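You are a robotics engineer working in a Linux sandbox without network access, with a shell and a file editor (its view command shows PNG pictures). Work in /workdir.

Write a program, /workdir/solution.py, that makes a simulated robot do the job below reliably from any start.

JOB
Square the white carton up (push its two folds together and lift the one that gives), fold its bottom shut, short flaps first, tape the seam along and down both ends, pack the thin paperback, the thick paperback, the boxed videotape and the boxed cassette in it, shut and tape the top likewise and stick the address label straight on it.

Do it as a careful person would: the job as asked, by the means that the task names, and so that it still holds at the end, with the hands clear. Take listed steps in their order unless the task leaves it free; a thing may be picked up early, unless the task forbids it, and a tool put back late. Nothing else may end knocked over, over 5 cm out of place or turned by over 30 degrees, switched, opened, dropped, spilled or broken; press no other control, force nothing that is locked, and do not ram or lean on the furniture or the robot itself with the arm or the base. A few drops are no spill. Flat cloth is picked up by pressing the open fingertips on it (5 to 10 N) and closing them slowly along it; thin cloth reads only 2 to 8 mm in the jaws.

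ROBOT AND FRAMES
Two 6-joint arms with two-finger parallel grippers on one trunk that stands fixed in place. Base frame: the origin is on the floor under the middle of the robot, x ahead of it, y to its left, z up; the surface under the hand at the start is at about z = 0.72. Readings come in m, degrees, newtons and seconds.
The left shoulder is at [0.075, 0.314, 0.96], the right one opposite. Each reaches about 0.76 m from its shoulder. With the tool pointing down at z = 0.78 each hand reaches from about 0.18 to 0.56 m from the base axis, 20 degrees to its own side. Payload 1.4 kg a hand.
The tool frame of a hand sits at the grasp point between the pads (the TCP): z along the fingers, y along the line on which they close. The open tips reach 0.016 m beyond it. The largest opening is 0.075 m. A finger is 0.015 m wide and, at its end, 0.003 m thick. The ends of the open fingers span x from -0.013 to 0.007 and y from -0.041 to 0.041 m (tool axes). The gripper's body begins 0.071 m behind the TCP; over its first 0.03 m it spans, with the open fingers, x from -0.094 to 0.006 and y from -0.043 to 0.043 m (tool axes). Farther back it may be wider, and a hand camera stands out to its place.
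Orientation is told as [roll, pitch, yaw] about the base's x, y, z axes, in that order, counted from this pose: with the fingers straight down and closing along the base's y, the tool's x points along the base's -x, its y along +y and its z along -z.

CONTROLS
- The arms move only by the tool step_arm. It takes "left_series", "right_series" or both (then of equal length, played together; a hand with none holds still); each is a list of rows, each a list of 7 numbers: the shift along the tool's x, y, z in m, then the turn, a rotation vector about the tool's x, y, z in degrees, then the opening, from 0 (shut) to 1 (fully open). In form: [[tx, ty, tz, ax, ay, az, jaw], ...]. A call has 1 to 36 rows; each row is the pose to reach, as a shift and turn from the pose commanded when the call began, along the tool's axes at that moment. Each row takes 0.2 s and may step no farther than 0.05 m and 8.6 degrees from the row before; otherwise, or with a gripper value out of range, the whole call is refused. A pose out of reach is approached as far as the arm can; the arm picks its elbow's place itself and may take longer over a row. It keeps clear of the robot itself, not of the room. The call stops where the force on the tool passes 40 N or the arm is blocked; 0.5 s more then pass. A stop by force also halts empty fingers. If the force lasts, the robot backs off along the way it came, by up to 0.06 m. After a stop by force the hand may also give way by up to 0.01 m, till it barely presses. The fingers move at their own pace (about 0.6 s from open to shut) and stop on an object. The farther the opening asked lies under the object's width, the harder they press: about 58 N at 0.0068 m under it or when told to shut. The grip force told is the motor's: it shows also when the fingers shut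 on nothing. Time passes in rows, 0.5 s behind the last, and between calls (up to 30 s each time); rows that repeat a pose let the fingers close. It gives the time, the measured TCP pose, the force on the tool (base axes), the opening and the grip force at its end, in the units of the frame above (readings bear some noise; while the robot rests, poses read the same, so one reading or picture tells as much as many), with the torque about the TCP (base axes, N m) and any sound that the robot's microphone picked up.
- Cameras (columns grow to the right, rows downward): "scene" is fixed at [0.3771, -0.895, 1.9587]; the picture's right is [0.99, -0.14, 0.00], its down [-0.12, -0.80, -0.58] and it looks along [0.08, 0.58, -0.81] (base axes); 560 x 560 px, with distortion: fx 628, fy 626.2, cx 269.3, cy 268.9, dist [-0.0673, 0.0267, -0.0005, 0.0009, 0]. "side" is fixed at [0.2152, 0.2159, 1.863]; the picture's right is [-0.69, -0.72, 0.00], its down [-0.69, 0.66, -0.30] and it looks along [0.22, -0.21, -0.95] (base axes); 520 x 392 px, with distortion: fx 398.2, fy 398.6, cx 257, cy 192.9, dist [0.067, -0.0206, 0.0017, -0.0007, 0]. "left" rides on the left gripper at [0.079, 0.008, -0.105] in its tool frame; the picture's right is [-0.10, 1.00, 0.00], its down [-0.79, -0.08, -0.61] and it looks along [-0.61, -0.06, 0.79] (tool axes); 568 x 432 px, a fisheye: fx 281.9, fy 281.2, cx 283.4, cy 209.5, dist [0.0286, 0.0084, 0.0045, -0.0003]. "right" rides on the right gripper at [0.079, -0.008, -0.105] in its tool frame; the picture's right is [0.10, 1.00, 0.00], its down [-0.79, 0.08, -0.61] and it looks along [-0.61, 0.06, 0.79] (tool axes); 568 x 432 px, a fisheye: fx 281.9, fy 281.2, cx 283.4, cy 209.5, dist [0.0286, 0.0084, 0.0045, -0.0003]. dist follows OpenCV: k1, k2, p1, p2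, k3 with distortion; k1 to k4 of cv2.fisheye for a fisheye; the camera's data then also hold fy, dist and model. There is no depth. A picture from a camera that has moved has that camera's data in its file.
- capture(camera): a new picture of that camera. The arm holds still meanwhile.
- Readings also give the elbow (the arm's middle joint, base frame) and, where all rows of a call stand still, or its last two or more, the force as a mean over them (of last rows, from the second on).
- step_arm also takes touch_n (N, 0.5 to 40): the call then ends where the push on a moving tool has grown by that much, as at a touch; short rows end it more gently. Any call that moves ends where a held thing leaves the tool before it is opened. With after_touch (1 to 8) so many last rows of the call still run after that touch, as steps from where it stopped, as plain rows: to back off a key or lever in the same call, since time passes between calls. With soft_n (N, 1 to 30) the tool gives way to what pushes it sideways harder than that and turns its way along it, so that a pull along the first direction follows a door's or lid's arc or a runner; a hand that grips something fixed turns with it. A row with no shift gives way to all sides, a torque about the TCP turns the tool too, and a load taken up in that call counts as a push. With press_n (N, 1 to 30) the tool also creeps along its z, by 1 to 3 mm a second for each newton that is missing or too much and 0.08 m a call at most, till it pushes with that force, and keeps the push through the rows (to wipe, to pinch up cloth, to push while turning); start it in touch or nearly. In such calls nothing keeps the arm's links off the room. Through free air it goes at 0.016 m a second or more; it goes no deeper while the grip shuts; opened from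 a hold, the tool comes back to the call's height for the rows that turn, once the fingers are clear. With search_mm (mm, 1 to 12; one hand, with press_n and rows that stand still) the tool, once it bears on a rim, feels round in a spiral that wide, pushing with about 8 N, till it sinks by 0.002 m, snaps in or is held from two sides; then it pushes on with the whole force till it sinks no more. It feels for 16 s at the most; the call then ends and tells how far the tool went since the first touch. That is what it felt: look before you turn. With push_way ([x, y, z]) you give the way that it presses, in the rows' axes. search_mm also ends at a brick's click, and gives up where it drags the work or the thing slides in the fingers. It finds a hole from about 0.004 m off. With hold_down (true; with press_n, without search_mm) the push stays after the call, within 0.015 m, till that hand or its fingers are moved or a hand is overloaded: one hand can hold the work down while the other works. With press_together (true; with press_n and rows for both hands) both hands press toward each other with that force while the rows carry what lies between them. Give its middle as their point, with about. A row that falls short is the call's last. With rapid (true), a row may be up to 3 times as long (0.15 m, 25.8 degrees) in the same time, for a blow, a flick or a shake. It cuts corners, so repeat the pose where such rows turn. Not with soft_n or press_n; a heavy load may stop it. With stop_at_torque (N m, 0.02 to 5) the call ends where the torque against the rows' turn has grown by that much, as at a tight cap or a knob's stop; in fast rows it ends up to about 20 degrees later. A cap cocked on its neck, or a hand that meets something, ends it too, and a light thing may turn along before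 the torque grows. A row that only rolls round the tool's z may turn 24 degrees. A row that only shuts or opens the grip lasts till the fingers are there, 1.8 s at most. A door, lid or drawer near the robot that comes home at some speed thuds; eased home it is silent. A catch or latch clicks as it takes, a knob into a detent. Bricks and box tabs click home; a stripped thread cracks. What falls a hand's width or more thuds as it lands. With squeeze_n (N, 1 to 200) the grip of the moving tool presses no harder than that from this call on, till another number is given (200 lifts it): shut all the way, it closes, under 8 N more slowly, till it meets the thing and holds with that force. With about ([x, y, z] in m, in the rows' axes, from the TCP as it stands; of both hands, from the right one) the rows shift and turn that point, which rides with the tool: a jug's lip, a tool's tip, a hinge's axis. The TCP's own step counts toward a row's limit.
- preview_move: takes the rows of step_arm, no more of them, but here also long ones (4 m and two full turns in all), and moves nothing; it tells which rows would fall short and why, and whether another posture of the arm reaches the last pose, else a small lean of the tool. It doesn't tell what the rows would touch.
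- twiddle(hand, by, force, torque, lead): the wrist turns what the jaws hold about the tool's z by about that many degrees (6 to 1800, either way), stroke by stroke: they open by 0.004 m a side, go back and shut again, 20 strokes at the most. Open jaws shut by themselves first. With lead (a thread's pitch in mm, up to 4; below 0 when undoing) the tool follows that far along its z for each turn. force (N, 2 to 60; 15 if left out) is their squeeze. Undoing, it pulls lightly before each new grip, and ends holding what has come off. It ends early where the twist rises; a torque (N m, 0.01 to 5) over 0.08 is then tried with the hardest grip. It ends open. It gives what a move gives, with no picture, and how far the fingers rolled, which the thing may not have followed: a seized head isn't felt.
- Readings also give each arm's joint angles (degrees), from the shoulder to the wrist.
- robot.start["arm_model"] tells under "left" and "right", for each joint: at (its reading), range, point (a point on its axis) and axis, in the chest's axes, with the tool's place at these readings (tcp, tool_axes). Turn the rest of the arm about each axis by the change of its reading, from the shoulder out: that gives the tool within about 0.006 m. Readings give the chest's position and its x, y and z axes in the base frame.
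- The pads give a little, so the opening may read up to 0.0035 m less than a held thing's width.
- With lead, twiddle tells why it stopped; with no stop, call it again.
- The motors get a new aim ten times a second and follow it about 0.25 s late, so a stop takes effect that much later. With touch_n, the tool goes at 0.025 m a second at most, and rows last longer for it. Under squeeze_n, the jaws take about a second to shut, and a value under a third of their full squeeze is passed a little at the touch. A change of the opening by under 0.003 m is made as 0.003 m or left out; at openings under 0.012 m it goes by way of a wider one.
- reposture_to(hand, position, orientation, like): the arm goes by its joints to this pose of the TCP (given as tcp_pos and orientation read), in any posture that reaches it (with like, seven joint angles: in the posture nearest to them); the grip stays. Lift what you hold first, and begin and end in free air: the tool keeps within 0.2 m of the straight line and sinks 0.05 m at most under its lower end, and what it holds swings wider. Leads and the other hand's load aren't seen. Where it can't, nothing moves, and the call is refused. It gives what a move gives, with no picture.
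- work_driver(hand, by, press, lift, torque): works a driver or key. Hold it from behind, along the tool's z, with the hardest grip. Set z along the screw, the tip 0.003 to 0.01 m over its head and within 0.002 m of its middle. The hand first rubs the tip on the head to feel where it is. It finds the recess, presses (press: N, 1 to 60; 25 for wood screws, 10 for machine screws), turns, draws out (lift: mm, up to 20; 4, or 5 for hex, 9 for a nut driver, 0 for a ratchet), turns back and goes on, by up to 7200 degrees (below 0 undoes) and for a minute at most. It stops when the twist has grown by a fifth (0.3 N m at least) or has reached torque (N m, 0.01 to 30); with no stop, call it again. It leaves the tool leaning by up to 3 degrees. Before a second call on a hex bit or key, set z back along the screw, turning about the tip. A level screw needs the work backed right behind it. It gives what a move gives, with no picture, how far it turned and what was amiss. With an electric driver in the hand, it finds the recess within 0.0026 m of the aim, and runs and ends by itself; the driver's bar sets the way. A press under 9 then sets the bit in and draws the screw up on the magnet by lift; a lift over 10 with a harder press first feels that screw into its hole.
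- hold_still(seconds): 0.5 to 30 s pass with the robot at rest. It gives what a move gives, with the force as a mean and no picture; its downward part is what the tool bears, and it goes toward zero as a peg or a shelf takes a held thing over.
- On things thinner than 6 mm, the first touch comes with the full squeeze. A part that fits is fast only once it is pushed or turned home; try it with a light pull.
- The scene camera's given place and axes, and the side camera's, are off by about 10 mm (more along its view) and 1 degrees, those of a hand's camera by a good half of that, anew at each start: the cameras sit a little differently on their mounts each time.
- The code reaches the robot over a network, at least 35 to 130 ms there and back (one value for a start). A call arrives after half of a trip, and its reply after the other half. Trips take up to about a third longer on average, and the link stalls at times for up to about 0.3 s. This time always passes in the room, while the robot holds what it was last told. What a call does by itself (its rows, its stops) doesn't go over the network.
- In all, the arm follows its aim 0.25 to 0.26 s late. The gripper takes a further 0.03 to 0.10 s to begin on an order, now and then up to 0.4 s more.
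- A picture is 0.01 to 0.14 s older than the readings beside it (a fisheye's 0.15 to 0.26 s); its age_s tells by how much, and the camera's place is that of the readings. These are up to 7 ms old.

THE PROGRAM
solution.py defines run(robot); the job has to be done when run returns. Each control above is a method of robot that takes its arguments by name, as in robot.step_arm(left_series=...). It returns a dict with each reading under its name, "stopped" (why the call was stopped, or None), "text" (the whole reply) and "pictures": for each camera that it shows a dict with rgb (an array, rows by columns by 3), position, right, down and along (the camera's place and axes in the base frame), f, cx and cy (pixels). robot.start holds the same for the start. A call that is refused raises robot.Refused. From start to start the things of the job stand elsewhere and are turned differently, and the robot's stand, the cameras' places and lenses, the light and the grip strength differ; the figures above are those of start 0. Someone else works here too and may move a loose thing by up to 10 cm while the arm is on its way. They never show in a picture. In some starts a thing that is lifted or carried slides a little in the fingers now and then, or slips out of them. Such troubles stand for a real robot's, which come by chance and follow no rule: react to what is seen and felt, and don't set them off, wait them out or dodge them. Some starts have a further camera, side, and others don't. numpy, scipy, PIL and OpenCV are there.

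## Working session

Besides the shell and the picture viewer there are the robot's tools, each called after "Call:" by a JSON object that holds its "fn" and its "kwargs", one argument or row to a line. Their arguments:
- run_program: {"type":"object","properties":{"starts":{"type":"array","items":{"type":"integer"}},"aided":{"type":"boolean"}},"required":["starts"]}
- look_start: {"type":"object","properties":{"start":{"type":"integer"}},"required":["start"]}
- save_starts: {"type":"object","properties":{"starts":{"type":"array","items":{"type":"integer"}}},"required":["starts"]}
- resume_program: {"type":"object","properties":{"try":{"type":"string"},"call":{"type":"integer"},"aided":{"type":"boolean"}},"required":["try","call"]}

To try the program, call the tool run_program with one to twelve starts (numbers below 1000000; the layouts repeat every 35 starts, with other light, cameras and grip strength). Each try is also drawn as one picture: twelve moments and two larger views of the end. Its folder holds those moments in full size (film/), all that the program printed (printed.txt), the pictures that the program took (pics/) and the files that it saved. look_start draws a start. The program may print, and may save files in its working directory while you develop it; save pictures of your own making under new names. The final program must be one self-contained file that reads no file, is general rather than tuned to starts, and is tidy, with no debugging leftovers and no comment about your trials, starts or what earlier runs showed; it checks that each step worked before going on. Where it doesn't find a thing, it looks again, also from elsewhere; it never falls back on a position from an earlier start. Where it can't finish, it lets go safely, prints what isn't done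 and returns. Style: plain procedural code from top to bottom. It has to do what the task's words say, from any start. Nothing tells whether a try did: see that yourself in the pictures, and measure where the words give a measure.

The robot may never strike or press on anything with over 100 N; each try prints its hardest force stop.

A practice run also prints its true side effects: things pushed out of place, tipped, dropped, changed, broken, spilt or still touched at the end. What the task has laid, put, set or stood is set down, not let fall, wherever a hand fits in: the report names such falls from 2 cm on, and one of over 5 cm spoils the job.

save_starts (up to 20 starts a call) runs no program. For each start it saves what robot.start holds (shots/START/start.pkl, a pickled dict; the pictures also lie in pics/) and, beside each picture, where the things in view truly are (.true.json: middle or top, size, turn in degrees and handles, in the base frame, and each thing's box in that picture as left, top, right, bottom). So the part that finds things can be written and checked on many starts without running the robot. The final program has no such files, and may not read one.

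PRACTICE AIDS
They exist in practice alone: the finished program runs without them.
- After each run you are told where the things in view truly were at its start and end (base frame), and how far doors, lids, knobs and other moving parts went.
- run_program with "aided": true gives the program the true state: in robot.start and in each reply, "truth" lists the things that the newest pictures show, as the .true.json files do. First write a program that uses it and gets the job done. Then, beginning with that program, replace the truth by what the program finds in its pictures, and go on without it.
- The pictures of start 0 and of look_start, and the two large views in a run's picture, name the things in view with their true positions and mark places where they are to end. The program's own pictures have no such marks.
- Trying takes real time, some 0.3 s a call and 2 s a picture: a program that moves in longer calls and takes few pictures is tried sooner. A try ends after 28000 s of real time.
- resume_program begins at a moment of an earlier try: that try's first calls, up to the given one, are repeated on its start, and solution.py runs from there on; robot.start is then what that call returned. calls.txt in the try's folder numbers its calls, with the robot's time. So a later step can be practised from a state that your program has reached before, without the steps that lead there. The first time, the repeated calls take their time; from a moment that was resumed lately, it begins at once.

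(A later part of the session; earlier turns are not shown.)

```bash
cd /workdir && cat src/cam.py src/calib.py src/see.py src/carton.py
```

```text
# ---------------------------------------------------------------- cameras

def camera(name, pic):
    """A picture with its lens and its place."""
    return dict(name=name, rgb=np.asarray(pic["rgb"]), at=np.array(pic["position"], float),
                R=square(np.column_stack([pic["right"], pic["down"], pic["along"]])),
                f=vec(pic["f"], pic.get("fy", pic["f"])), c=vec(pic["cx"], pic["cy"]),
                dist=np.array(pic["dist"], float))


def project(cam, points):
    """Pixels of points in the base frame."""
    P, k = (np.asarray(points, float) - cam["at"]) @ cam["R"], cam["dist"]
    if cam["name"] in HANDS:
        side = np.maximum(np.hypot(P[..., 0], P[..., 1]), 1e-9)
        angle = np.arctan2(side, P[..., 2])
        s = np.minimum(angle * angle, 2.0)
        xy = P[..., :2] * (angle * (1 + s * (k[0] + s * (k[1] + s * (k[2] + s * k[3])))) / side)[..., None]
    else:
        x, y = (P[..., i] / np.maximum(P[..., 2], 0.01) for i in (0, 1))
        s = np.minimum(x * x + y * y, 1.0)
        g = 1 + s * (k[0] + s * (k[1] + s * k[4]))
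        xy = np.stack([x * g + 2 * k[2] * x * y + k[3] * (s + 2 * x * x), y * g + k[2] * (s + 2 * y * y) + 2 * k[3] * x * y], -1)
    return xy * cam["f"] + cam["c"]


def rays(cam, pixels):
    """The lines of sight through pixels, in the camera's axes."""
    K = np.array([[cam["f"][0], 0, cam["c"][0]], [0, cam["f"][1], cam["c"][1]], [0, 0, 1]])
    lens = cv2.fisheye if cam["name"] in HANDS else cv2
    xy = lens.undistortPoints(np.asarray(pixels, float).reshape(-1, 1, 2), K, cam["dist"])[:, 0]
    d = np.c_[xy, np.ones(len(xy))]
    return d / np.linalg.norm(d, axis=1, keepdims=True)


def sample(cam, image, pixels):
    """An image's values at a table of pixels, and where these are in view and not hidden."""
    u, v = pixels[..., 0].astype(np.float32), pixels[..., 1].astype(np.float32)
    hidden = cv2.remap(cam["hidden"], u, v, cv2.INTER_LINEAR, borderValue=255)
    return cv2.remap(image, u, v, cv2.INTER_LINEAR), hidden == 0


def shadow(cam, balls, grow):
    """The mask of the pixels that balls hide."""
    mask = np.zeros(cam["rgb"].shape[:2], np.uint8)
    far = np.linalg.norm(balls[:, :3] - cam["at"], axis=1)
    for (u, v), d, r in zip(project(cam, balls[:, :3]), far, balls[:, 3] + grow):
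        if d > r + 0.01:
            cv2.circle(mask, (int(u), int(v)), int(cam["f"][0] * r / d), 255, -1)
    return mask


def look(name):
    """A new picture, with the camera's true place and the mask of what the robot itself hides."""
    cam = camera(name, S["robot"].capture(camera=name)["pictures"][name])
    if name in HANDS:
        cam["q"] = S[name]["q"]
    if "mount" in S[name]:
        p, R = (S[name]["p"], S[name]["R"]) if name in HANDS else (np.zeros(3), np.eye(3))
        cam["at"], cam["R"] = p + R @ S[name]["mount"][0], R @ S[name]["mount"][1]
    cam["hidden"] = np.zeros(cam["rgb"].shape[:2], np.uint8)
    for h in HANDS:
        m = S[h]
        balls = arm_balls(h, m["p"], m["R"], m["width"] / 0.075, m["q"])
        if h == name:
            cam["hidden"] |= shadow(cam, balls[:len(hand_balls(1.0))], 0.008)
        else:
            cam["hidden"] |= shadow(cam, balls, 0.015)
    return cam


# ---------------------------------------------------------------- calibration

SURVEY = [(-21, 10, 85, 75, 70, -5), (-17, 13, 74, 75, 88, -79), (10, -2, 122, 27, 125, -71),
          (5, 15, 70, 80, 100, 80), (13, -30, 120, 73, 93, 69), (22, -15, 115, 52, 65, 5),
          (35, -8, 87, 78, 79, 77), (47, 7, 103, 64, 92, 35), (46, -1, 70, 76, 127, -87)]
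BASE_PITCH = -0.6


def features(cam):
    """Lines of sight (camera axes) and descriptors of a picture's features."""
    grey = cv2.createCLAHE(2.0, (4, 4)).apply(cv2.cvtColor(cam["rgb"], cv2.COLOR_RGB2GRAY))
    keys, found = cv2.SIFT_create(1500, contrastThreshold=0.02).detectAndCompute(grey, 255 - cam["hidden"])
    return rays(cam, np.array([k.pt for k in keys]) - 0.25), np.sqrt(found / found.sum(1, keepdims=True))


def matches(cams):
    """Features seen in two pictures: the pictures' numbers and the two lines of sight."""
    found, parts = [features(c) for c in cams], []
    for i, (a, about_a) in enumerate(found):
        for j, (b, about_b) in enumerate(found[:i]):
            unlike = np.maximum(1 - about_a @ about_b.T, 0)
            best, two = unlike.argmin(1), np.partition(unlike, 1, axis=1)
            sure = np.flatnonzero((two[:, 0] < 0.64 * two[:, 1]) & (unlike.argmin(0)[best] == np.arange(len(best))))
            parts.append((np.full(len(sure), i), np.full(len(sure), j), a[sure], b[best[sure]]))
    return [np.concatenate(part) for part in zip(*parts)]


def misses(at, R, i, j, a, b):
    """By how many pixels pairs of lines of sight miss each other."""
    a, b, t = np.einsum("nij,nj->ni", R[i], a), np.einsum("nij,nj->ni", R[j], b), at[j] - at[i]
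    ta, tb = np.cross(t, a), np.cross(t, b)
    return 300 * (ta * b).sum(1) / np.sqrt((ta * ta + tb * tb).sum(1) + 1e-9)


def robust_step(errors, x, prior, scale):
    """One step of least squares that discounts errors beyond scale and keeps x within about prior."""
    e = errors(x)
    J = np.array([errors(x + d) - e for d in np.diag(prior) * 1e-3]).T * 1e3
    dx = np.zeros(len(x))
    for _ in range(4):
        w = (1 + ((e + J @ dx) / scale) ** 2) ** -2.0 / scale ** 2
        dx = -np.linalg.solve((J.T * w) @ J + np.eye(len(x)), J.T @ (w * e) + x / prior)
    return x + dx * prior


def calibrate(cams):
    """Finds the joints' zero errors, the cameras' mounts and the arms' bases that make all pictures agree."""
    given = {}
    for c in cams:
        h = c["name"]
        p, R = forward(h, c["q"] - droop(h, c["q"]))[:2] if h in HANDS else (np.zeros(3), np.eye(3))
        given.setdefault(h, []).append(np.c_[R.T @ c["R"], R.T @ (c["at"] - p)])
    given = {name: np.median(mounts, 0) for name, mounts in given.items()}

    def mount(name, x):
        return given[name][:, 3] + x[:3], turned(x[3:]) @ square(given[name][:, :3])

    def poses(x):
        for h, z in zip(HANDS, x[:34].reshape(2, 17)):
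            T = turned(vec(z[15], z[16] + BASE_PITCH, 0))
            S[h].update(offset=z[:6], mount=mount(h, z[6:12]), base=(S[h]["shoulder"] + z[12:15] - T @ S[h]["shoulder"], T))
        for c, own in zip(cams, x[34:].reshape(-1, 6)):
            m = S[c["name"]]
            if c["name"] in HANDS:
                p, R = forward(c["name"], c["q"] + m["offset"])[:2]
                c["at"], c["R"] = p + R @ m["mount"][0] + own[:3], turned(own[3:]) @ R @ m["mount"][1]
            else:
                c["at"], c["R"] = m["mount"] = mount(c["name"], own)
        return np.array([c["at"] for c in cams]), np.array([c["R"] for c in cams])

    pairs = matches(cams)
    arm = [1, 0.7, 1, 2.5, 2.5, 2.5] + [0.005] * 3 + [0.5] * 3 + [0.006, 0.006, 0.004, 0.5, 0.5]
    prior = np.concatenate([arm, arm] + [np.repeat((0.0007, 0.08) if c["name"] in HANDS else (0.03, 2), 3) for c in cams])
    x = np.zeros(len(prior))
    for scale in (12, 8, 6, 4, 3, 2, 1.5, 1, 0.7, 0.5, 0.5):
        near = np.abs(misses(*poses(x), *pairs)) < 4 * scale + 2
        pairs = [part[near] for part in pairs]
        x = robust_step(lambda x: misses(*poses(x), *pairs), x, prior, scale)
    agree = np.abs(misses(*poses(x), *pairs)) < 0.7
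    for h in HANDS:
        place(h)
        S[h]["aim"] = forward(h, S[h]["sent"] + S[h]["offset"] + droop(h, S[h]["sent"]))[:2]
    return agree.sum() > 800 and agree.mean() > 0.6


def survey():
    """Pictures of the table from many postures of both arms."""
    cams = [look(name) for name in S["fixed"]]
    for pair in zip(SURVEY[::-1], SURVEY):
        go(**{h: [forward(h, q)[:2] + (1.0,) for q in np.linspace(solve(h, *S[h]["aim"])[0], to, 7)[1:]]
              for h, to in zip(HANDS, pair)}, step=0.045, turn=8, rest=1)
        cams += [look(h) for h in HANDS]
    return cams


# ---------------------------------------------------------------- finding flat shapes

def paint(cam, kind):
    """How pale, light, blue, warm or red the pixels of a picture are."""
    if kind not in cam:
        r, g, b = np.log(cam["rgb"].astype(np.float32) + 8).transpose(2, 0, 1)
        cam.update(pale=np.minimum(r, np.minimum(g, b)), light=(r + g) / 2, blue=b - (r + g) / 2, warm=r - b, red=r - g)
    return cam[kind]


def from_above(cams, kind, points):
    """The pictures laid over each other at a table of points; nearer cameras count more."""
    total, weights = 0.0, 1e-9
    for cam in cams:
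        values, seen = sample(cam, paint(cam, kind), project(cam, points))
        weight = seen / ((points - cam["at"]) ** 2).sum(2) ** 1.5
        total, weights = total + values * weight, weights + weight
    return (total / weights).astype(np.float32), np.float32(weights > 1e-6)


def oblong(x, y, length, width):
    return vec(x, y) + vec([1, 1], [-1, 1], [-1, -1], [1, -1]) * vec(length, width) / 2


def disc(x, y, radius):
    return np.array([(x + radius * cosd(a), y + radius * sind(a)) for a in range(0, 360, 15)])


def contrast_at(cams, shapes, centre, reach, yaws, pixel):
    """The place and turn at which shapes (height, paint, weight, outline) stand out most, and how much."""
    n, k = round(reach / pixel), round(max(np.linalg.norm(s[3], axis=1).max() for s in shapes) / pixel) + 6
    steps = np.arange(-n - k, n + k + 1) * pixel
    score = np.zeros((len(yaws), 2 * n + 1, 2 * n + 1))
    for z, kind, weight, outline in shapes:
        values, seen = from_above(cams, kind, vec(*centre[:2], z) + steps[:, None, None] * EX + steps[:, None] * EY)
        around = cv2.GaussianBlur(values, (0, 0), 2) / np.maximum(cv2.GaussianBlur(seen, (0, 0), 2), 1e-3)
        detail = np.clip((values - around) * seen, -0.2, 0.2)
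        for i, yaw in enumerate(yaws):
            corners = (outline @ rot(EZ, yaw)[:2, :2].T / pixel + k + 0.375)[:, ::-1]
            mask = cv2.fillConvexPoly(np.zeros((8 * k + 4, 8 * k + 4), np.uint8), np.int32(np.round(corners * 64)), 1, shift=4)
            mask = cv2.resize(np.float32(mask), (2 * k + 1, 2 * k + 1), interpolation=cv2.INTER_AREA)
            edge = mask - cv2.GaussianBlur(mask, (0, 0), 2)
            score[i] += weight * cv2.matchTemplate(detail, edge / (edge * edge).sum(), cv2.TM_CCORR)
    i, x, y = np.unravel_index(score.argmax(), score.shape)
    return vec(centre[0] + (x - n) * pixel, centre[1] + (y - n) * pixel, TABLE), float(yaws[i]), float(score.max())


def find(cams, shapes, centre, reach, yaw=0, turn=180):
    """Searches coarsely and then finely; gives the place on the table, the turn and the contrast."""
    at, yaw, _ = contrast_at(cams, shapes, centre, reach, yaw + np.arange(-turn, turn + 1, 3), 0.004)
    at, yaw, _ = contrast_at(cams, shapes, at, 0.008, yaw + np.arange(-3, 3.1, 0.75), 0.002)
    return contrast_at(cams, shapes, at, 0.003, yaw + np.arange(-1, 1.1, 0.25), 0.001)


FLAT = [(0.73, "pale", 1.0, oblong(0, 0, 0.374, 0.276))] + [(0.73, "pale", -0.15, oblong(-0.035, y, 0.006, 0.07)) for y in (-0.1, 0.1)]
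GUN = [(0.782, "warm", 0.3, disc(0.129, 0.027, 0.053)), (0.784, "blue", 0.3, disc(0.129, 0.027, 0.036)),
       (0.765, "blue", 1.0, oblong(0, 0, 0.122, 0.026))]
LABEL = [(0.803, "pale", 1.0, oblong(0, 0, 0.114, 0.076))]
ITEMS = {"thin paperback": dict(size=(0.176, 0.02, 0.108), slot=-0.084, paint=("pale", -1.0), weight=2.0, depth=0.022, lane=(-0.02, -0.03, 0.008, -0.002, 0)),
         "thick paperback": dict(size=(0.178, 0.03, 0.11), slot=-0.028, paint=("blue", 1.0), weight=3.0, depth=0.022, lane=(0.012, -0.03, 0.008, -0.002, 0)),
         "boxed videotape": dict(size=(0.19, 0.027, 0.105), slot=0.031, paint=("pale", 0.7), weight=2.5, depth=0.022, lane=(0.018, -0.008, 0.008, -0.002, 0)),
         "boxed cassette": dict(size=(0.109, 0.017, 0.07), slot=0.084, paint=("red", 1.0), weight=0.8, depth=0.015, lane=(0.04, 0.051, 0.045, 0.012, 12))}
RACK_FLOOR = 0.728


def spine(name, y=0.0):
    item = ITEMS[name]
    return (RACK_FLOOR + item["size"][2], *item["paint"], oblong(0, y, *item["size"][:2]))


def lettering(cam, name, pose, reach=0):
    """The fine detail on an item's spine and so many millimetres round it, and where that is in view."""
    size = ITEMS[name]["size"]
    xs, ys = (np.arange(-n, n + 1) / 1000 for n in (int(500 * s) - 1 + reach for s in size[:2]))
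    points = pose[0] + (xs[:, None, None] * EX + ys[:, None] * EY + size[2] / 2 * EZ) @ pose[1].T
    values, seen = sample(cam, paint(cam, "light"), project(cam, points))
    seen = cv2.erode(np.float32(seen), np.ones((3, 3)))
    fine, broad = (cv2.GaussianBlur(values * seen, (0, 0), 1, sigmaY=s) / np.maximum(cv2.GaussianBlur(seen, (0, 0), 1, sigmaY=s), 1e-3) for s in (0.8, 4))
    return np.clip(fine - broad, -0.2, 0.2) * seen, seen


def recognise(cam, name, poses, reach):
    """The pose, shifted by up to reach millimetres, at which an item's spine looks most as it did before; and how much."""
    best = (poses[0], 0.0)
    for at, R in poses:
        detail, seen = lettering(cam, name, (at, R), reach)
        for known in (S["spines"][name], S["spines"][name][::-1, ::-1].copy()):
            product, here, there = (cv2.matchTemplate(a, b, cv2.TM_CCORR) for a, b in (
                (detail, known), (detail ** 2, np.ones_like(known)), (seen, known ** 2)))
            likeness = product / np.sqrt(np.maximum(here, 0.5) * np.maximum(there, 0.3 * (known ** 2).sum()))
            i, j = np.unravel_index(likeness.argmax(), likeness.shape)
            best = max(best, ((at + R @ vec(i - reach, j - reach, 0) / 1000, R), float(likeness[i, j])), key=lambda b: b[1])
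    return best


# ---------------------------------------------------------------- the carton

LONG, WIDE, HIGH, FLAP, CARD = 0.22, 0.15, 0.126, 0.075, 0.0035


def carton(at, R, shear=90.0, flaps=None):
    """A carton's state. R's columns run along the seam, across it and out of the end that is worked on.
    Walls and flaps 0 and 2 are the short ones; flaps[0] are at that end; a flap is shut at 90 degrees."""
    return dict(at=np.array(at, float), R=R, shear=shear, flaps=np.zeros((2, 4)) if flaps is None else np.array(flaps, float))


def lying(centre, yaw, shear):
    d = rot(EZ, yaw) @ EX
    return carton(vec(*centre[:2], TABLE + CARD + WIDE / 2 * sind(shear)), np.column_stack([d, EZ, np.cross(d, EZ)]), shear)


def wall(c, k):
    """The middle of a wall's inner face, and the directions along it and out of it."""
    d, m, u = c["R"].T
    slant = cosd(c["shear"]) * d + sind(c["shear"]) * m
    middle, along = ((LONG / 2 * d, slant), (WIDE / 2 * slant, -d), (-LONG / 2 * d, -slant), (-WIDE / 2 * slant, d))[k]
    return c["at"] + middle, along, np.cross(along, u)


def flap(c, k, angle, end=0):
    """The middle of a flap's hinge, and the directions along the hinge, up the flap and out of its outer face."""
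    middle, along, out = wall(c, k)
    u = c["R"][:, 2] * (1, -1)[end]
    hinge = middle + u * (HIGH / 2 - (CARD, 0)[k % 2])
    return hinge, along, cosd(angle) * u - sind(angle) * out, cosd(angle) * out + sind(angle) * u


def panels(c):
    """The four walls and the eight flaps as boxes."""
    boxes = []
    for k in range(4):
        middle, along, out = wall(c, k)
        boxes.append(box(middle + out * CARD / 2, ((WIDE, LONG)[k % 2], HIGH, CARD), np.column_stack([along, c["R"][:, 2], out])))
    for end, k in np.ndindex(2, 4):
        hinge, along, up, out = flap(c, k, c["flaps"][end, k], end)
        boxes.append(box(hinge + up * FLAP / 2 + out * CARD / 2, ((WIDE - 0.006, LONG)[k % 2], FLAP, CARD), np.column_stack([along, up, out])))
    return boxes


def rims(c):
    """Points round both faces of all panels."""
    t = np.linspace(-1, 1, 9)[:-1] + 0.125
    ring = np.r_[np.c_[t, -np.ones(8)], np.c_[np.ones(8), t], np.c_[-t, np.ones(8)], np.c_[-np.ones(8), -t]]
    ring = np.array([np.c_[ring, np.full(32, side)] for side in (-1, 1)])
    return np.concatenate([centre + (ring * half) @ R.T for centre, half, R in panels(c)])


def card_paint(cam):
    """How much the pixels of a picture look like white card, lit or in shade."""
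    if "card" not in cam:
        colour = np.log(cam["rgb"].astype(np.float32) + 8) - S[cam["name"]].get("cast", 0)
        r, g, b = np.float32(colour).transpose(2, 0, 1)
        tint = np.maximum(np.maximum(g, b) - r, r - b)
        cam["card"] = np.clip((0.42 - tint) / 0.34, 0, 1) * np.clip((np.minimum(r, b) - 3.9) / 1.2, 0, 1)
    return cam["card"]


def outline(cam, c):
    """Which rim points lie on the carton's outline in a picture, and the outline's outward normals there."""
    px = project(cam, rims(c)).reshape(-1, 4, 8, 2)
    along = np.gradient(px, axis=2)
    corners = px[:, :, :1] - along[:, :, :1] / 2
    mask = np.zeros(np.array(cam["hidden"].shape) * 2, np.uint8)
    for face in np.concatenate([corners, px], 2).reshape(len(px), -1, 2):
        cv2.fillPoly(mask, [np.int32(face * 32 + 8)], 1, shift=4)
    mask = cv2.morphologyEx(mask, cv2.MORPH_CLOSE, np.ones((9, 9), np.uint8))
    px, along = px.reshape(-1, 2), along.reshape(-1, 2)
    normal = along[:, ::-1] * vec(1, -1) / (np.linalg.norm(along, axis=1, keepdims=True) + 1e-9)
    probes = px[:, None] + normal[:, None] * vec(-5, -0.9, 0.9, 5)[:, None]
    inside = cv2.remap(mask, *np.float32(probes * 2 + 0.5).transpose(2, 0, 1), cv2.INTER_NEAREST) > 0
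    side = 1 * (inside[:, 1] & ~inside[:, 2:].any(1)) - 1 * (inside[:, 2] & ~inside[:, :2].any(1))
    which = np.flatnonzero((side != 0) & sample(cam, cam["hidden"], probes)[1].all(1))
    return which, normal[which] * side[which, None]


def varied(c, x):
    return carton(c["at"] + x[:3], turned(x[3:6]) @ c["R"], c["shear"] + x[6], c["flaps"] + x[7:].reshape(2, 4))


def fit_carton(cams, c, shift=0.02, turn=6.0, shear=3.0, flaps=(6.0, 2.0), tilt=0.3, rise=0.001, reaches=(24, 16, 10, 6, 4, 3)):
    """Moves a guess of the carton till its outline lies on the edges in the pictures; "seen" is the part that does."""
    prior = np.r_[shift, shift, rise, tilt, tilt, turn, shear, (np.zeros((4, 2)) + flaps).T.ravel()]
    x, seen = np.zeros(15), 0.0
    for reach in reaches:
        now, found, offsets = varied(c, x), [], np.arange(-reach - 2, reach + 3)
        points = rims(now).reshape(-1, 3)
        for cam in cams:
            which, normal = outline(cam, now)
            if len(which):
                px = project(cam, points[which])
                values, clear = sample(cam, card_paint(cam), px[:, None] + normal[:, None] * offsets[:, None])
                drop = (values[:, :-2] - values[:, 2:]) * (clear[:, :-2] & clear[:, 2:])
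                best = 1 + (drop * np.exp(-0.7 * (offsets[1:-1] / reach) ** 2))[:, 1:-1].argmax(1)
                before, peak, after = (drop[np.arange(len(px)), best + i] for i in (-1, 0, 1))
                offset = offsets[best + 1] + np.clip((after - before) / (4 * peak - 2 * before - 2 * after + 1e-6), -1, 1)
                found.append((cam, which, normal, (px * normal).sum(1) + offset, peak > 0.12))
        if not found:
            break

        def errors(x):
            points = rims(varied(c, x)).reshape(-1, 3)
            return np.concatenate([np.where(edge, (project(cam, points[which]) * normal).sum(1) - there, 99)
                                   for cam, which, normal, there, edge in found])
        x = robust_step(errors, x, prior, 0.4 * reach)
        seen = float(np.mean(np.abs(errors(x)) < 1.5))
    return dict(varied(c, x), seen=seen)
```

```bash
cd /workdir && cat src/things.py src/square.py src/stand.py
```

```text
# ---------------------------------------------------------------- the things on the table

BOARD = [(0.728, "warm", 1.0, oblong(0, 0, 0.34, 0.27)), (0.728, "warm", -1.0, oblong(0, 0, 0.326, 0.256))]
RACK = [spine(name, item["slot"]) for name, item in ITEMS.items()]
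HANDLE = 0.757


def standing(spot, parts):
    """Boxes (x, y, length, width, top) that stand on the table round a spot (place, turn)."""
    R = rot(EZ, spot[1])
    return [box(spot[0] + R @ vec(x, y, (top - TABLE) / 2), (length, width, top - TABLE), R) for x, y, length, width, top in parts]


def put(name, spot):
    """Notes where a thing stands, and the room that it takes."""
    S[name] = spot[:2]
    if name in ITEMS:
        length, width, height = ITEMS[name]["size"]
        parts = [(0, 0, length, width, RACK_FLOOR + height)]
    else:
        parts = {"gun": [(0, 0, 0.124, 0.025, 0.77), (0.06, 0, 0.025, 0.07, 0.786), (0.129, 0.027, 0.106, 0.06, 0.786),
                         (0.129, 0.027, 0.06, 0.106, 0.786), (0.205, -0.018, 0.085, 0.06, 0.786)],
                 "label": [(0.026, 0, 0.12, 0.118, 0.803)], "board": [(0, 0, 0.34, 0.27, 0.728)],
                 "rack": [(0, 0, 0.205, 0.2, 0.75)]}[name]
    S["room"][name] = standing(spot, parts)
    if name == "label":
        S["room"][name].append(box(spot[0] + 0.082 * EZ, (0.114, 0.076, 0.004), rot(EZ, spot[1])))


def beside(spot, x, y, z=0.0):
    return spot[0] + rot(EZ, spot[1]) @ vec(x, y, z)


def put_carton(c):
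    S["carton"], S["room"]["carton"] = c, panels(c)


def table_limits(cams):
    """Notes the table's near edge, and walls off what stands behind the bare table."""
    xs, ys = np.arange(0.15, 0.95, 0.01), np.arange(-0.4, 0.41, 0.05)
    points = xs[:, None, None] * EX + ys[:, None] * EY + TABLE * EZ
    votes = np.zeros(points.shape[:2], np.float32)
    for cam in cams:
        if cam["name"] in HANDS:
            red, seen = sample(cam, cv2.blur(paint(cam, "red"), (3, 3)), project(cam, points))
            votes += seen & (red - S[cam["name"]]["cast"] @ vec(1, -1, 0) < -0.13)
    covered = np.abs((points - S["carton"]["at"]) @ S["carton"]["R"])
    bare = (votes >= 2) | ((covered[..., 0] < 0.19) & (covered[..., 2] < 0.14))
    bare = bare & np.roll(bare, 1, 0)
    far = np.where(bare.any(0), xs[::-1][bare[::-1].argmax(0)], 0.6)
    S["room"]["far"] = [box((x + 0.105, y, TABLE + 0.17), (0.2, 0.05, 0.34)) for x, y in zip(far, ys) if x < 0.85]
    S["edge"] = float(np.median(xs[(votes >= 2).argmax(0)][np.abs(ys) < 0.26]))


def colour_casts(cams):
    """Takes each camera's idea of white from the flat carton."""
    c = S["carton"]
    points = c["at"] + np.stack(np.meshgrid(np.linspace(-0.15, 0.15, 8), [0.005], np.linspace(-0.1, 0.1, 8)), -1)[0] @ c["R"].T
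    for name in {cam["name"] for cam in cams}:
        samples = [sample(cam, cam["rgb"], project(cam, points)) for cam in cams if cam["name"] == name]
        colours = np.log(np.vstack([values[seen] for values, seen in samples] + [[(200, 200, 200)]]) + 8.0)
        S[name]["cast"] = np.clip(np.median(colours - colours.mean(1, keepdims=True), 0), -0.12, 0.12)


def viewpoint(h, target, sideways=0, least=0.3):
    """A way point from which a hand's camera sees a target clear of the fingers."""
    azimuth = heading(target - S[h]["shoulder"]) + sideways
    best = (-1, None)
    for far in least + np.arange(0, 0.21, 0.04):
        for tilt in range(-20, 46, 5):
            R = rot(EZ, azimuth) @ rot(EY, -tilt) @ DOWN
            way = (target - R @ (far * unit((-0.35, 0, 0.94)) + S[h]["mount"][0]), R, 1.0)
            merit = min(ease(h, [way]), 0.03) - 0.01 * far - 1e-5 * tilt
            best = max(best, (merit, way), key=lambda b: b[0])
    return best[1]


def view(h, target, sideways=0, least=0.3):
    travel(h, viewpoint(h, target, sideways, least), rest=1)
    return look(h)


def aside(*hands):
    """Takes hands to their own sides, from where their cameras see the middle of the table."""
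    for h in hands:
        side = (1, -1)[h == "right"]
        travel(h, (vec(0.3, side * 0.2, 1.0), rot(EZ, -40 * side) @ rot(EY, -30) @ DOWN, S[h]["jaw"]))


def pictures(*hands):
    """New pictures of the fixed cameras and of these hands' cameras."""
    return [look(name) for name in S["fixed"] + list(hands)]


SHAPES = {"flat carton": (FLAT, 0.07), "gun": (GUN, 0.045), "label": (LABEL, 0.15), "board": (BOARD, 0.045), "rack": (RACK, 0.11)}


def spot_of(name, cams, centre, reach, yaw=0, turn=180, hands=HANDS):
    """Where a thing is; if it doesn't stand out in the pictures, the hands look for it from other sides."""
    shapes, enough = SHAPES[name]
    for h, sideways in [(h, sideways) for sideways in (0, 30, -30) for h in hands] + [(None, 0)]:
        at, found, contrast = find(cams, shapes, centre, reach, yaw, turn)
        log("   find", name, at[:2].round(3), round(found, 1), round(contrast, 2))
        if contrast > enough:
            return at, wrapped(found)
        if h:
            cams, reach = cams + [view(h, vec(*centre[:2], TABLE), sideways)], max(reach, 0.15)
    raise Trouble(f"the {name} is not found")


def has_moved(name, spot, cams):
    """Whether a thing stands out much better somewhere else than where it was."""
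    here = contrast_at(cams, SHAPES[name][0], spot[0], 0.008, spot[1] + vec(-3, 0, 3), 0.004)[2]
    return contrast_at(cams, SHAPES[name][0], spot[0], 0.12, spot[1] + np.arange(-30, 31, 3), 0.004)[2] > 1.25 * here


def put_rack(spot):
    put("rack", spot)
    for name in S.setdefault("racked", list(ITEMS)):
        put(name, (beside(spot, 0, ITEMS[name]["slot"]), spot[1]))


def find_things():
    for _ in range(2):
        cams = survey()
        if calibrate(cams):
            break
    put_carton(lying(*spot_of("flat carton", cams, (0.5, 0.05), 0.3), 2))
    colour_casts(cams)
    table_limits(cams)
    put("board", spot_of("board", cams, (0.47, -0.36), 0.2, 0, 45, ["right"]))
    put("gun", spot_of("gun", cams, S["board"][0], 0.2, hands=["right"]))
    put("label", spot_of("label", cams, S["board"][0], 0.2, S["board"][1], 90, ["right"]))
    put_rack(spot_of("rack", cams, (0.5, 0.35), 0.28, hands=["left"]))
    S["gun's place"] = S["gun"]


# ---------------------------------------------------------------- squaring the carton up

FOLD = 0.187
BITE_LEAN = 25
BITES = [(0.0034, 0.0084), (0.0026, 0.0074), (0.004, 0.0094), (0.0034, 0.0084)]


def fold_axes(yaw, lean, pitch):
    return rot(EZ, yaw + 90) @ rot(EX, lean) @ rot(EY, -pitch) @ DOWN


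def fold_ways(at, yaw, pitches, heights=BITES[0]):
    """Each hand leans one fingertip on the table beside its fold, which puts the other at the height of the crease."""
    d, floor, ways = rot(EZ, yaw) @ EX, vec(at[0], at[1], TABLE), []
    for side, lean, pitch, height in zip((-1, 1), (20, BITE_LEAN), pitches, heights):
        across = height / sind(lean)
        ways.append(finger(floor + side * (FOLD + 0.006 + across * cosd(lean)) * d, fold_axes(yaw, side * lean, pitch),
                           (across - 0.0046) / 0.075, -side))
    return ways


def flat_rim(at, yaw):
    corners = np.c_[oblong(0, 0, 0.374, 0.276), np.full(4, TABLE + 0.004)] @ rot(EZ, yaw).T + vec(at[0], at[1], 0)
    return np.vstack([line(a, b, 9, 0)[1:] for a, b in zip(corners, np.roll(corners, 1, 0))])


def room_to_square(at, yaw):
    """How much room there is to square the carton up at a place, and the best pitch for each hand."""
    d, floor = rot(EZ, yaw) @ EX, vec(at[0], at[1], TABLE)
    least = min(gap(flat_rim(at, yaw), obstacles("table", "carton")) + 0.008, at[0] - FOLD * abs(d[0]) - 0.07 * abs(d[1]) - S["edge"])
    pitches = []
    for k, h in enumerate(HANDS):
        options = []
        for pitch in (0, 8, 16):
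            later = (finger(floor - 0.045 * d, fold_axes(yaw, -34, pitch), 0, -1),
                     finger(floor + 0.17 * d + 0.15 * EZ, fold_axes(yaw, BITE_LEAN, pitch), 0.2, 1))[k]
            options.append((min(ease(h, [fold_ways(at, yaw, (pitch, pitch))[k], later], "table", "carton"), 0.02) - pitch * 2e-4, pitch))
            if options[-1][0] > 0.0165:
                break
        least = min(least, max(options)[0])
        pitches.append(max(options)[1])
    return least, pitches


def flat_spot():
    return S["carton"]["at"] * vec(1, 1, 0) + TABLE * EZ, heading(S["carton"]["R"][:, 0])


def place_to_square():
    """The roomiest place near by to which the flat carton can slide."""
    (at, yaw), things = flat_spot(), obstacles("table", "carton")
    now, clear = vec(at[0], at[1], yaw), min(gap(flat_rim(at, yaw), things), 0.005)

    def merit(x):
        graze = min(gap(flat_rim(y[:2], y[2]), things) for y in np.linspace(now, x, 8)[1:]) - clear
        return min(room_to_square(x[:2], x[2])[0], 0.014) + 1.5 * min(graze, 0) - 0.02 * np.linalg.norm(x[:2] - at[:2]) - 4e-5 * abs(x[2] - yaw)
    lane = (S["rack"][0][1] + S["board"][0][1]) / 2
    starts = [(x, lane + y, w) for x in (0.38, 0.43, 0.48) for y in (0, 0.025, 0.05) for w in range(-120, -59, 15)]
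    x = search(merit, [now] + starts, (0.02, 0.02, 8), 200)[0]
    return vec(x[0], x[1], TABLE), x[2]


def flat_has_moved():
    if not has_moved("flat carton", flat_spot(), pictures(*HANDS)):
        return False
    find_flat(*flat_spot())
    return True


def find_flat(at, yaw):
    aside(*HANDS)
    put_carton(lying(*spot_of("flat carton", pictures(*HANDS), at, 0.15, yaw, 60), 2))


def slide_flat(to):
    """Drags the flat carton toward a place with a fingertip of each hand pressed on it."""
    at, yaw = flat_spot()
    part = min(1.0, 55 / (abs(to[1] - yaw) + 1e-6))
    to, turn = at + part * (to[0] - at), part * (to[1] - yaw)
    paths = {}
    for h, side in zip(HANDS, (1, -1)):
        def ways(x):
            return [finger(at + t * (to - at) + rot(EZ, (t - 0.5) * turn) @ vec(x[0], side * x[1], 0.01),
                           rot(EZ, heading(at + side * 0.1 * EY - S[h]["shoulder"])) @ rot(EY, -x[2]) @ DOWN, 0.0) for t in np.linspace(0, 1, 5)]
        paths[h] = ways(max(((0, y, tilt) for tilt in (15, 25, 35) for y in (0.1, 0.085)),
                            key=lambda x: min(ease(h, ways(x), "table", "carton"), 0.02)))
        travel(h, moved(paths[h][0], 0.05 * EZ))
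    if flat_has_moved():
        return
    drag = {h: 3 * (path[-1][0] - path[0][0]) / (np.linalg.norm(path[-1][0] - path[0][0]) + 0.003) - 4 * EZ for h, path in paths.items()}
    go(**{h: [moved(path[0], 0.01 * EZ), leaning(h, path[0], -4 * EZ)] for h, path in paths.items()}, step=0.015, rest=1)
    goals = {h: finger_now(h) + path[-1][0] - path[0][0] for h, path in paths.items()}
    go(**{h: [leaning(h, way, drag[h]) for way in path[1:]] for h, path in paths.items()}, step=0.012, rest=1)
    for _ in range(2):
        lack = {h: (goals[h] - finger_now(h)) * vec(1, 1, 0) for h in HANDS}
        go(**{h: (S[h]["aim"][0] + np.clip(lack[h], -0.015, 0.015),) for h in HANDS}, step=0.008, rest=1)
    go(**{h: [(S[h]["p"], S[h]["R"]), (S[h]["p"] + 0.05 * EZ,)] for h in HANDS}, step=0.02)
    log("   slid to", to, yaw + turn)
    find_flat(to, yaw + turn)


def push_folds(at, yaw, pitches, heights):
    """Pushes the folds together and lifts the one that gives till the carton is past square; gives its middle if it opened."""
    d = rot(EZ, yaw) @ EX
    left, right = fold_ways(at, yaw, pitches, heights)
    go(left=[moved(left, 0.015 * EZ), leaning("left", left, -2 * EZ)], right=[moved(right, 0.015 * EZ), leaning("right", right, -3 * EZ)],
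       step=0.012, rest=2)
    rising, staying = finger_now("right", 1), finger_now("left", -1)
    staying = (rising - 0.37 * d) * vec(1, 1, 0) + staying[2] * EZ

    def folds(shear, lift=0.002):
        shift = 0.14 * (1 - cosd(min(shear, 90))) * d
        return staying + shift, rising + shift + WIDE * (cosd(shear) - 1) * d + (WIDE * (sind(shear) - sind(2)) + lift) * EZ

    def left_at(p, force, lean=20):
        return leaning("left", finger(p, fold_axes(yaw, -lean, pitches[0]), left[2], -1), force)

    def right_at(p, force, lean=BITE_LEAN):
        return leaning("right", finger(p, fold_axes(yaw, lean, pitches[1]), right[2], 1), force, p)

    def squeeze(*steps):
        pairs = [(folds(shear, lift), push, np.interp(shear, (25, 92), (20, 34))) for shear, push, lift in steps]
        go(left=[left_at(a, push * unit(c - a), lean) for (a, c), push, lean in pairs],
           right=[right_at(c, push * unit(a - c)) for (a, c), push, _ in pairs], step=0.02, turn=5)
    span = lambda: np.linalg.norm(finger_now("left", -1) - finger_now("right", 1))
    go(left=left_at(staying, 2 * d - 1.5 * EZ), step=0.008, rest=1)
    go(left=left_at(staying, 10 * d - 2 * EZ), right=right_at(rising, -8 * d - 3 * EZ), step=0.02, turn=5)
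    squeeze(*[(2, push, 0.02) for push in (12, 14, 17, 20, 23)], (8, 25, 0.012), (15, 21, 0.005), (25, 14, 0.002), (40, 10, 0.002))
    tt("40"); log("   span", span())
    if not 0.325 < span() < 0.362:
        squeeze((20, 10, 0), (2, 8, 0), (2, 0, 0))
        go(left=[moved(left, 0.01 * EZ), moved(left, 0.06 * EZ)], right=[moved(right, 0.01 * EZ), moved(right, 0.06 * EZ)])
        return None
    squeeze(*[(shear, 8, 0.002) for shear in (50, 60, 70, 80, 92)])
    a, c = folds(92)
    go(left=left_at(a, 0 * d, 34), right=right_at(c, -4 * d - 10 * EZ), step=0.01)
    go(left=[left_at(a - 0.03 * d + 0.02 * EZ, 0 * d, 30), left_at(a - 0.06 * d + 0.21 * EZ, 0 * d)])
    go(right=[right_at(folds(shear)[1], -4 * sind(shear) * d - 10 * EZ, 22 - (shear - 90) * 0.2) for shear in range(100, 141, 10)], step=0.02)
    note(S["robot"].hold_still(seconds=10))
    go(right=[right_at(folds(shear)[1], 0 * d, 12) for shear in range(135, 70, -10)], step=0.02)
    go(right=moved(S["right"]["aim"] + (None,), 0.02 * d + 0.06 * EZ))
    return staying + 0.25 * d


def square_up():
    slides = 0
    for heights in BITES:
        for _ in range(7):
            at, yaw = flat_spot()
            room, pitches = room_to_square(at, yaw)
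            log("   room", room, at, yaw)
            if room < 0.008 - 0.002 * slides:
                to = place_to_square()
                if room_to_square(*to)[0] > room + 0.003:
                    slide_flat(to)
                    slides += 1
                    continue
            mark("placed")
            for h, way in zip(HANDS, fold_ways(at, yaw, pitches, heights)):
                travel(h, moved(way, 0.05 * EZ))
            if not flat_has_moved():
                break
        centre = push_folds(*flat_spot(), pitches, heights)
        if centre is not None:
            aside(*HANDS)
            c = fit_carton(pictures(*HANDS), lying(centre, yaw, 88), shear=15)
            log("   fit", c["at"], heading(c["R"][:, 0]), c["shear"], c["seen"]); tt("after")
            if c["seen"] > 0.7 and abs(c["shear"] - 90) < 20:
                return put_carton(c)
        find_flat(at, yaw)
    raise Trouble("the carton is not squared up")


# ---------------------------------------------------------------- standing the carton up

def facing(c):
    """The same standing carton, with its seam told as running toward the near left."""
    if c["R"][:, 0] @ vec(-1, 1, 0) > 0:
        return c
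    return dict(c, R=c["R"] * vec(-1, -1, 1), flaps=np.roll(c["flaps"], 2, 1))


def upright(x, y, azimuth, like):
    """A carton like the given one, standing on the end that is not worked on."""
    below = FLAP if like["flaps"][1].max() < 45 else CARD
    return carton(vec(x, y, TABLE + below + HIGH / 2), rot(EZ, azimuth), like["shear"], like["flaps"])


def carton_balls(c):
    return np.c_[rims(c).reshape(-1, 3)[::3], np.zeros(256)]


def work_spot(c, wish=(0.455, -0.025, 132)):
    """The carton standing where both hands can work on it."""
    things = obstacles("table", "carton")

    def merit(x):
        return min(gap(carton_balls(upright(*x, c)), things), 0.025) - np.abs(x - wish) @ (0.3, 0.2, 0.002)
    return upright(*search(merit, [wish], (0.01, 0.015, 2), 40)[0], c)


def watch(*hands, flaps=None, **freedom):
    """Finds the carton anew near where it was."""
    c = S["carton"]
    if flaps is not None:
        c["flaps"][0] = flaps
    put_carton(fit_carton(pictures(*hands), c, **freedom))
    return S["carton"]


def stand_up():
    """Takes the lying carton by its upper long flap and stands it on its far end."""
    c = S["carton"]
    goal = work_spot(c)
    yaw, reach = heading(c["R"][:, 0]), TABLE - goal["at"][2]
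    turn = wrapped(heading(-goal["R"][:, 0]) - yaw)

    def posed(s, lift, bend):
        R = rot(EZ, turn * s * s) @ rot(c["R"][:, 0], -90 * s) @ c["R"]
        at = c["at"] + (goal["at"] - c["at"]) * s * (2 - s)
        at[2] = TABLE + lift - R[2] @ vec(0, -WIDE / 2 - CARD, reach)
        return carton(at, R, c["shear"], c["flaps"] + np.array([[0, -bend * (1 - s), 0, 0], [0] * 4]))

    def grip(x, s, lift=0.004, jaw=0.0):
        now = posed(s, lift, x[2])
        hinge, along, up, out = flap(now, 1, now["flaps"][0, 1])
        return hinge + 0.045 * up + x[0] * along + out * CARD / 2, axes(-cosd(x[1]) * up - sind(x[1]) * along, y=out), jaw

    def before(x, back):
        p, R, _ = grip(x, 0)
        return p - 0.018 * R[:, 1] - back * R[:, 2], R, 1.0

    def merit(x):
        ways = [before(x, 0.07)] + [grip(x, s) for s in (0, 0.3, 0.6, 1)]
        return min(ease("left", ways, "carton"), 0.025) - np.abs(x - (0.03, 40, 28)) @ (0.1, 2e-4, 4e-4)
    x, room = search(merit, [(0.03, 40, 28)], (0.015, 8, 4), 40)
    log("   stand", x, room, goal["at"], heading(goal["R"][:, 0]), min(gap(carton_balls(posed(s, 0.004, 0)), obstacles("table", "carton")) for s in np.linspace(0, 1, 9)))
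    travel("left", before(x, 0.08))
    go(left=before(x, 0), step=0.015, rest=1)
    p, R, _ = grip(x, 0)
    go(left=[(p - share * 0.018 * R[:, 1], R, jaw) for share, jaw in ((0.6, 0.6), (0.3, 0.3), (0, 0.1), (0, 0))], rest=2, squeeze_n=200)
    log("   width", S["left"]["width"])
    go(left=[grip(x, s) for s in np.linspace(0, 1, 9)[1:]] + [grip(x, 1, 0)], step=0.02, rest=2)
    p, R, _ = grip(x, 1, 0)
    go(left=[(p, R, 0.2), (p, R, 0.4), (p, R, 0.4), (p - 0.08 * R[:, 2],)], step=0.02)
    put_carton(goal)
    aside("left")
    watch(*HANDS, shear=6)
    check("stood")
```

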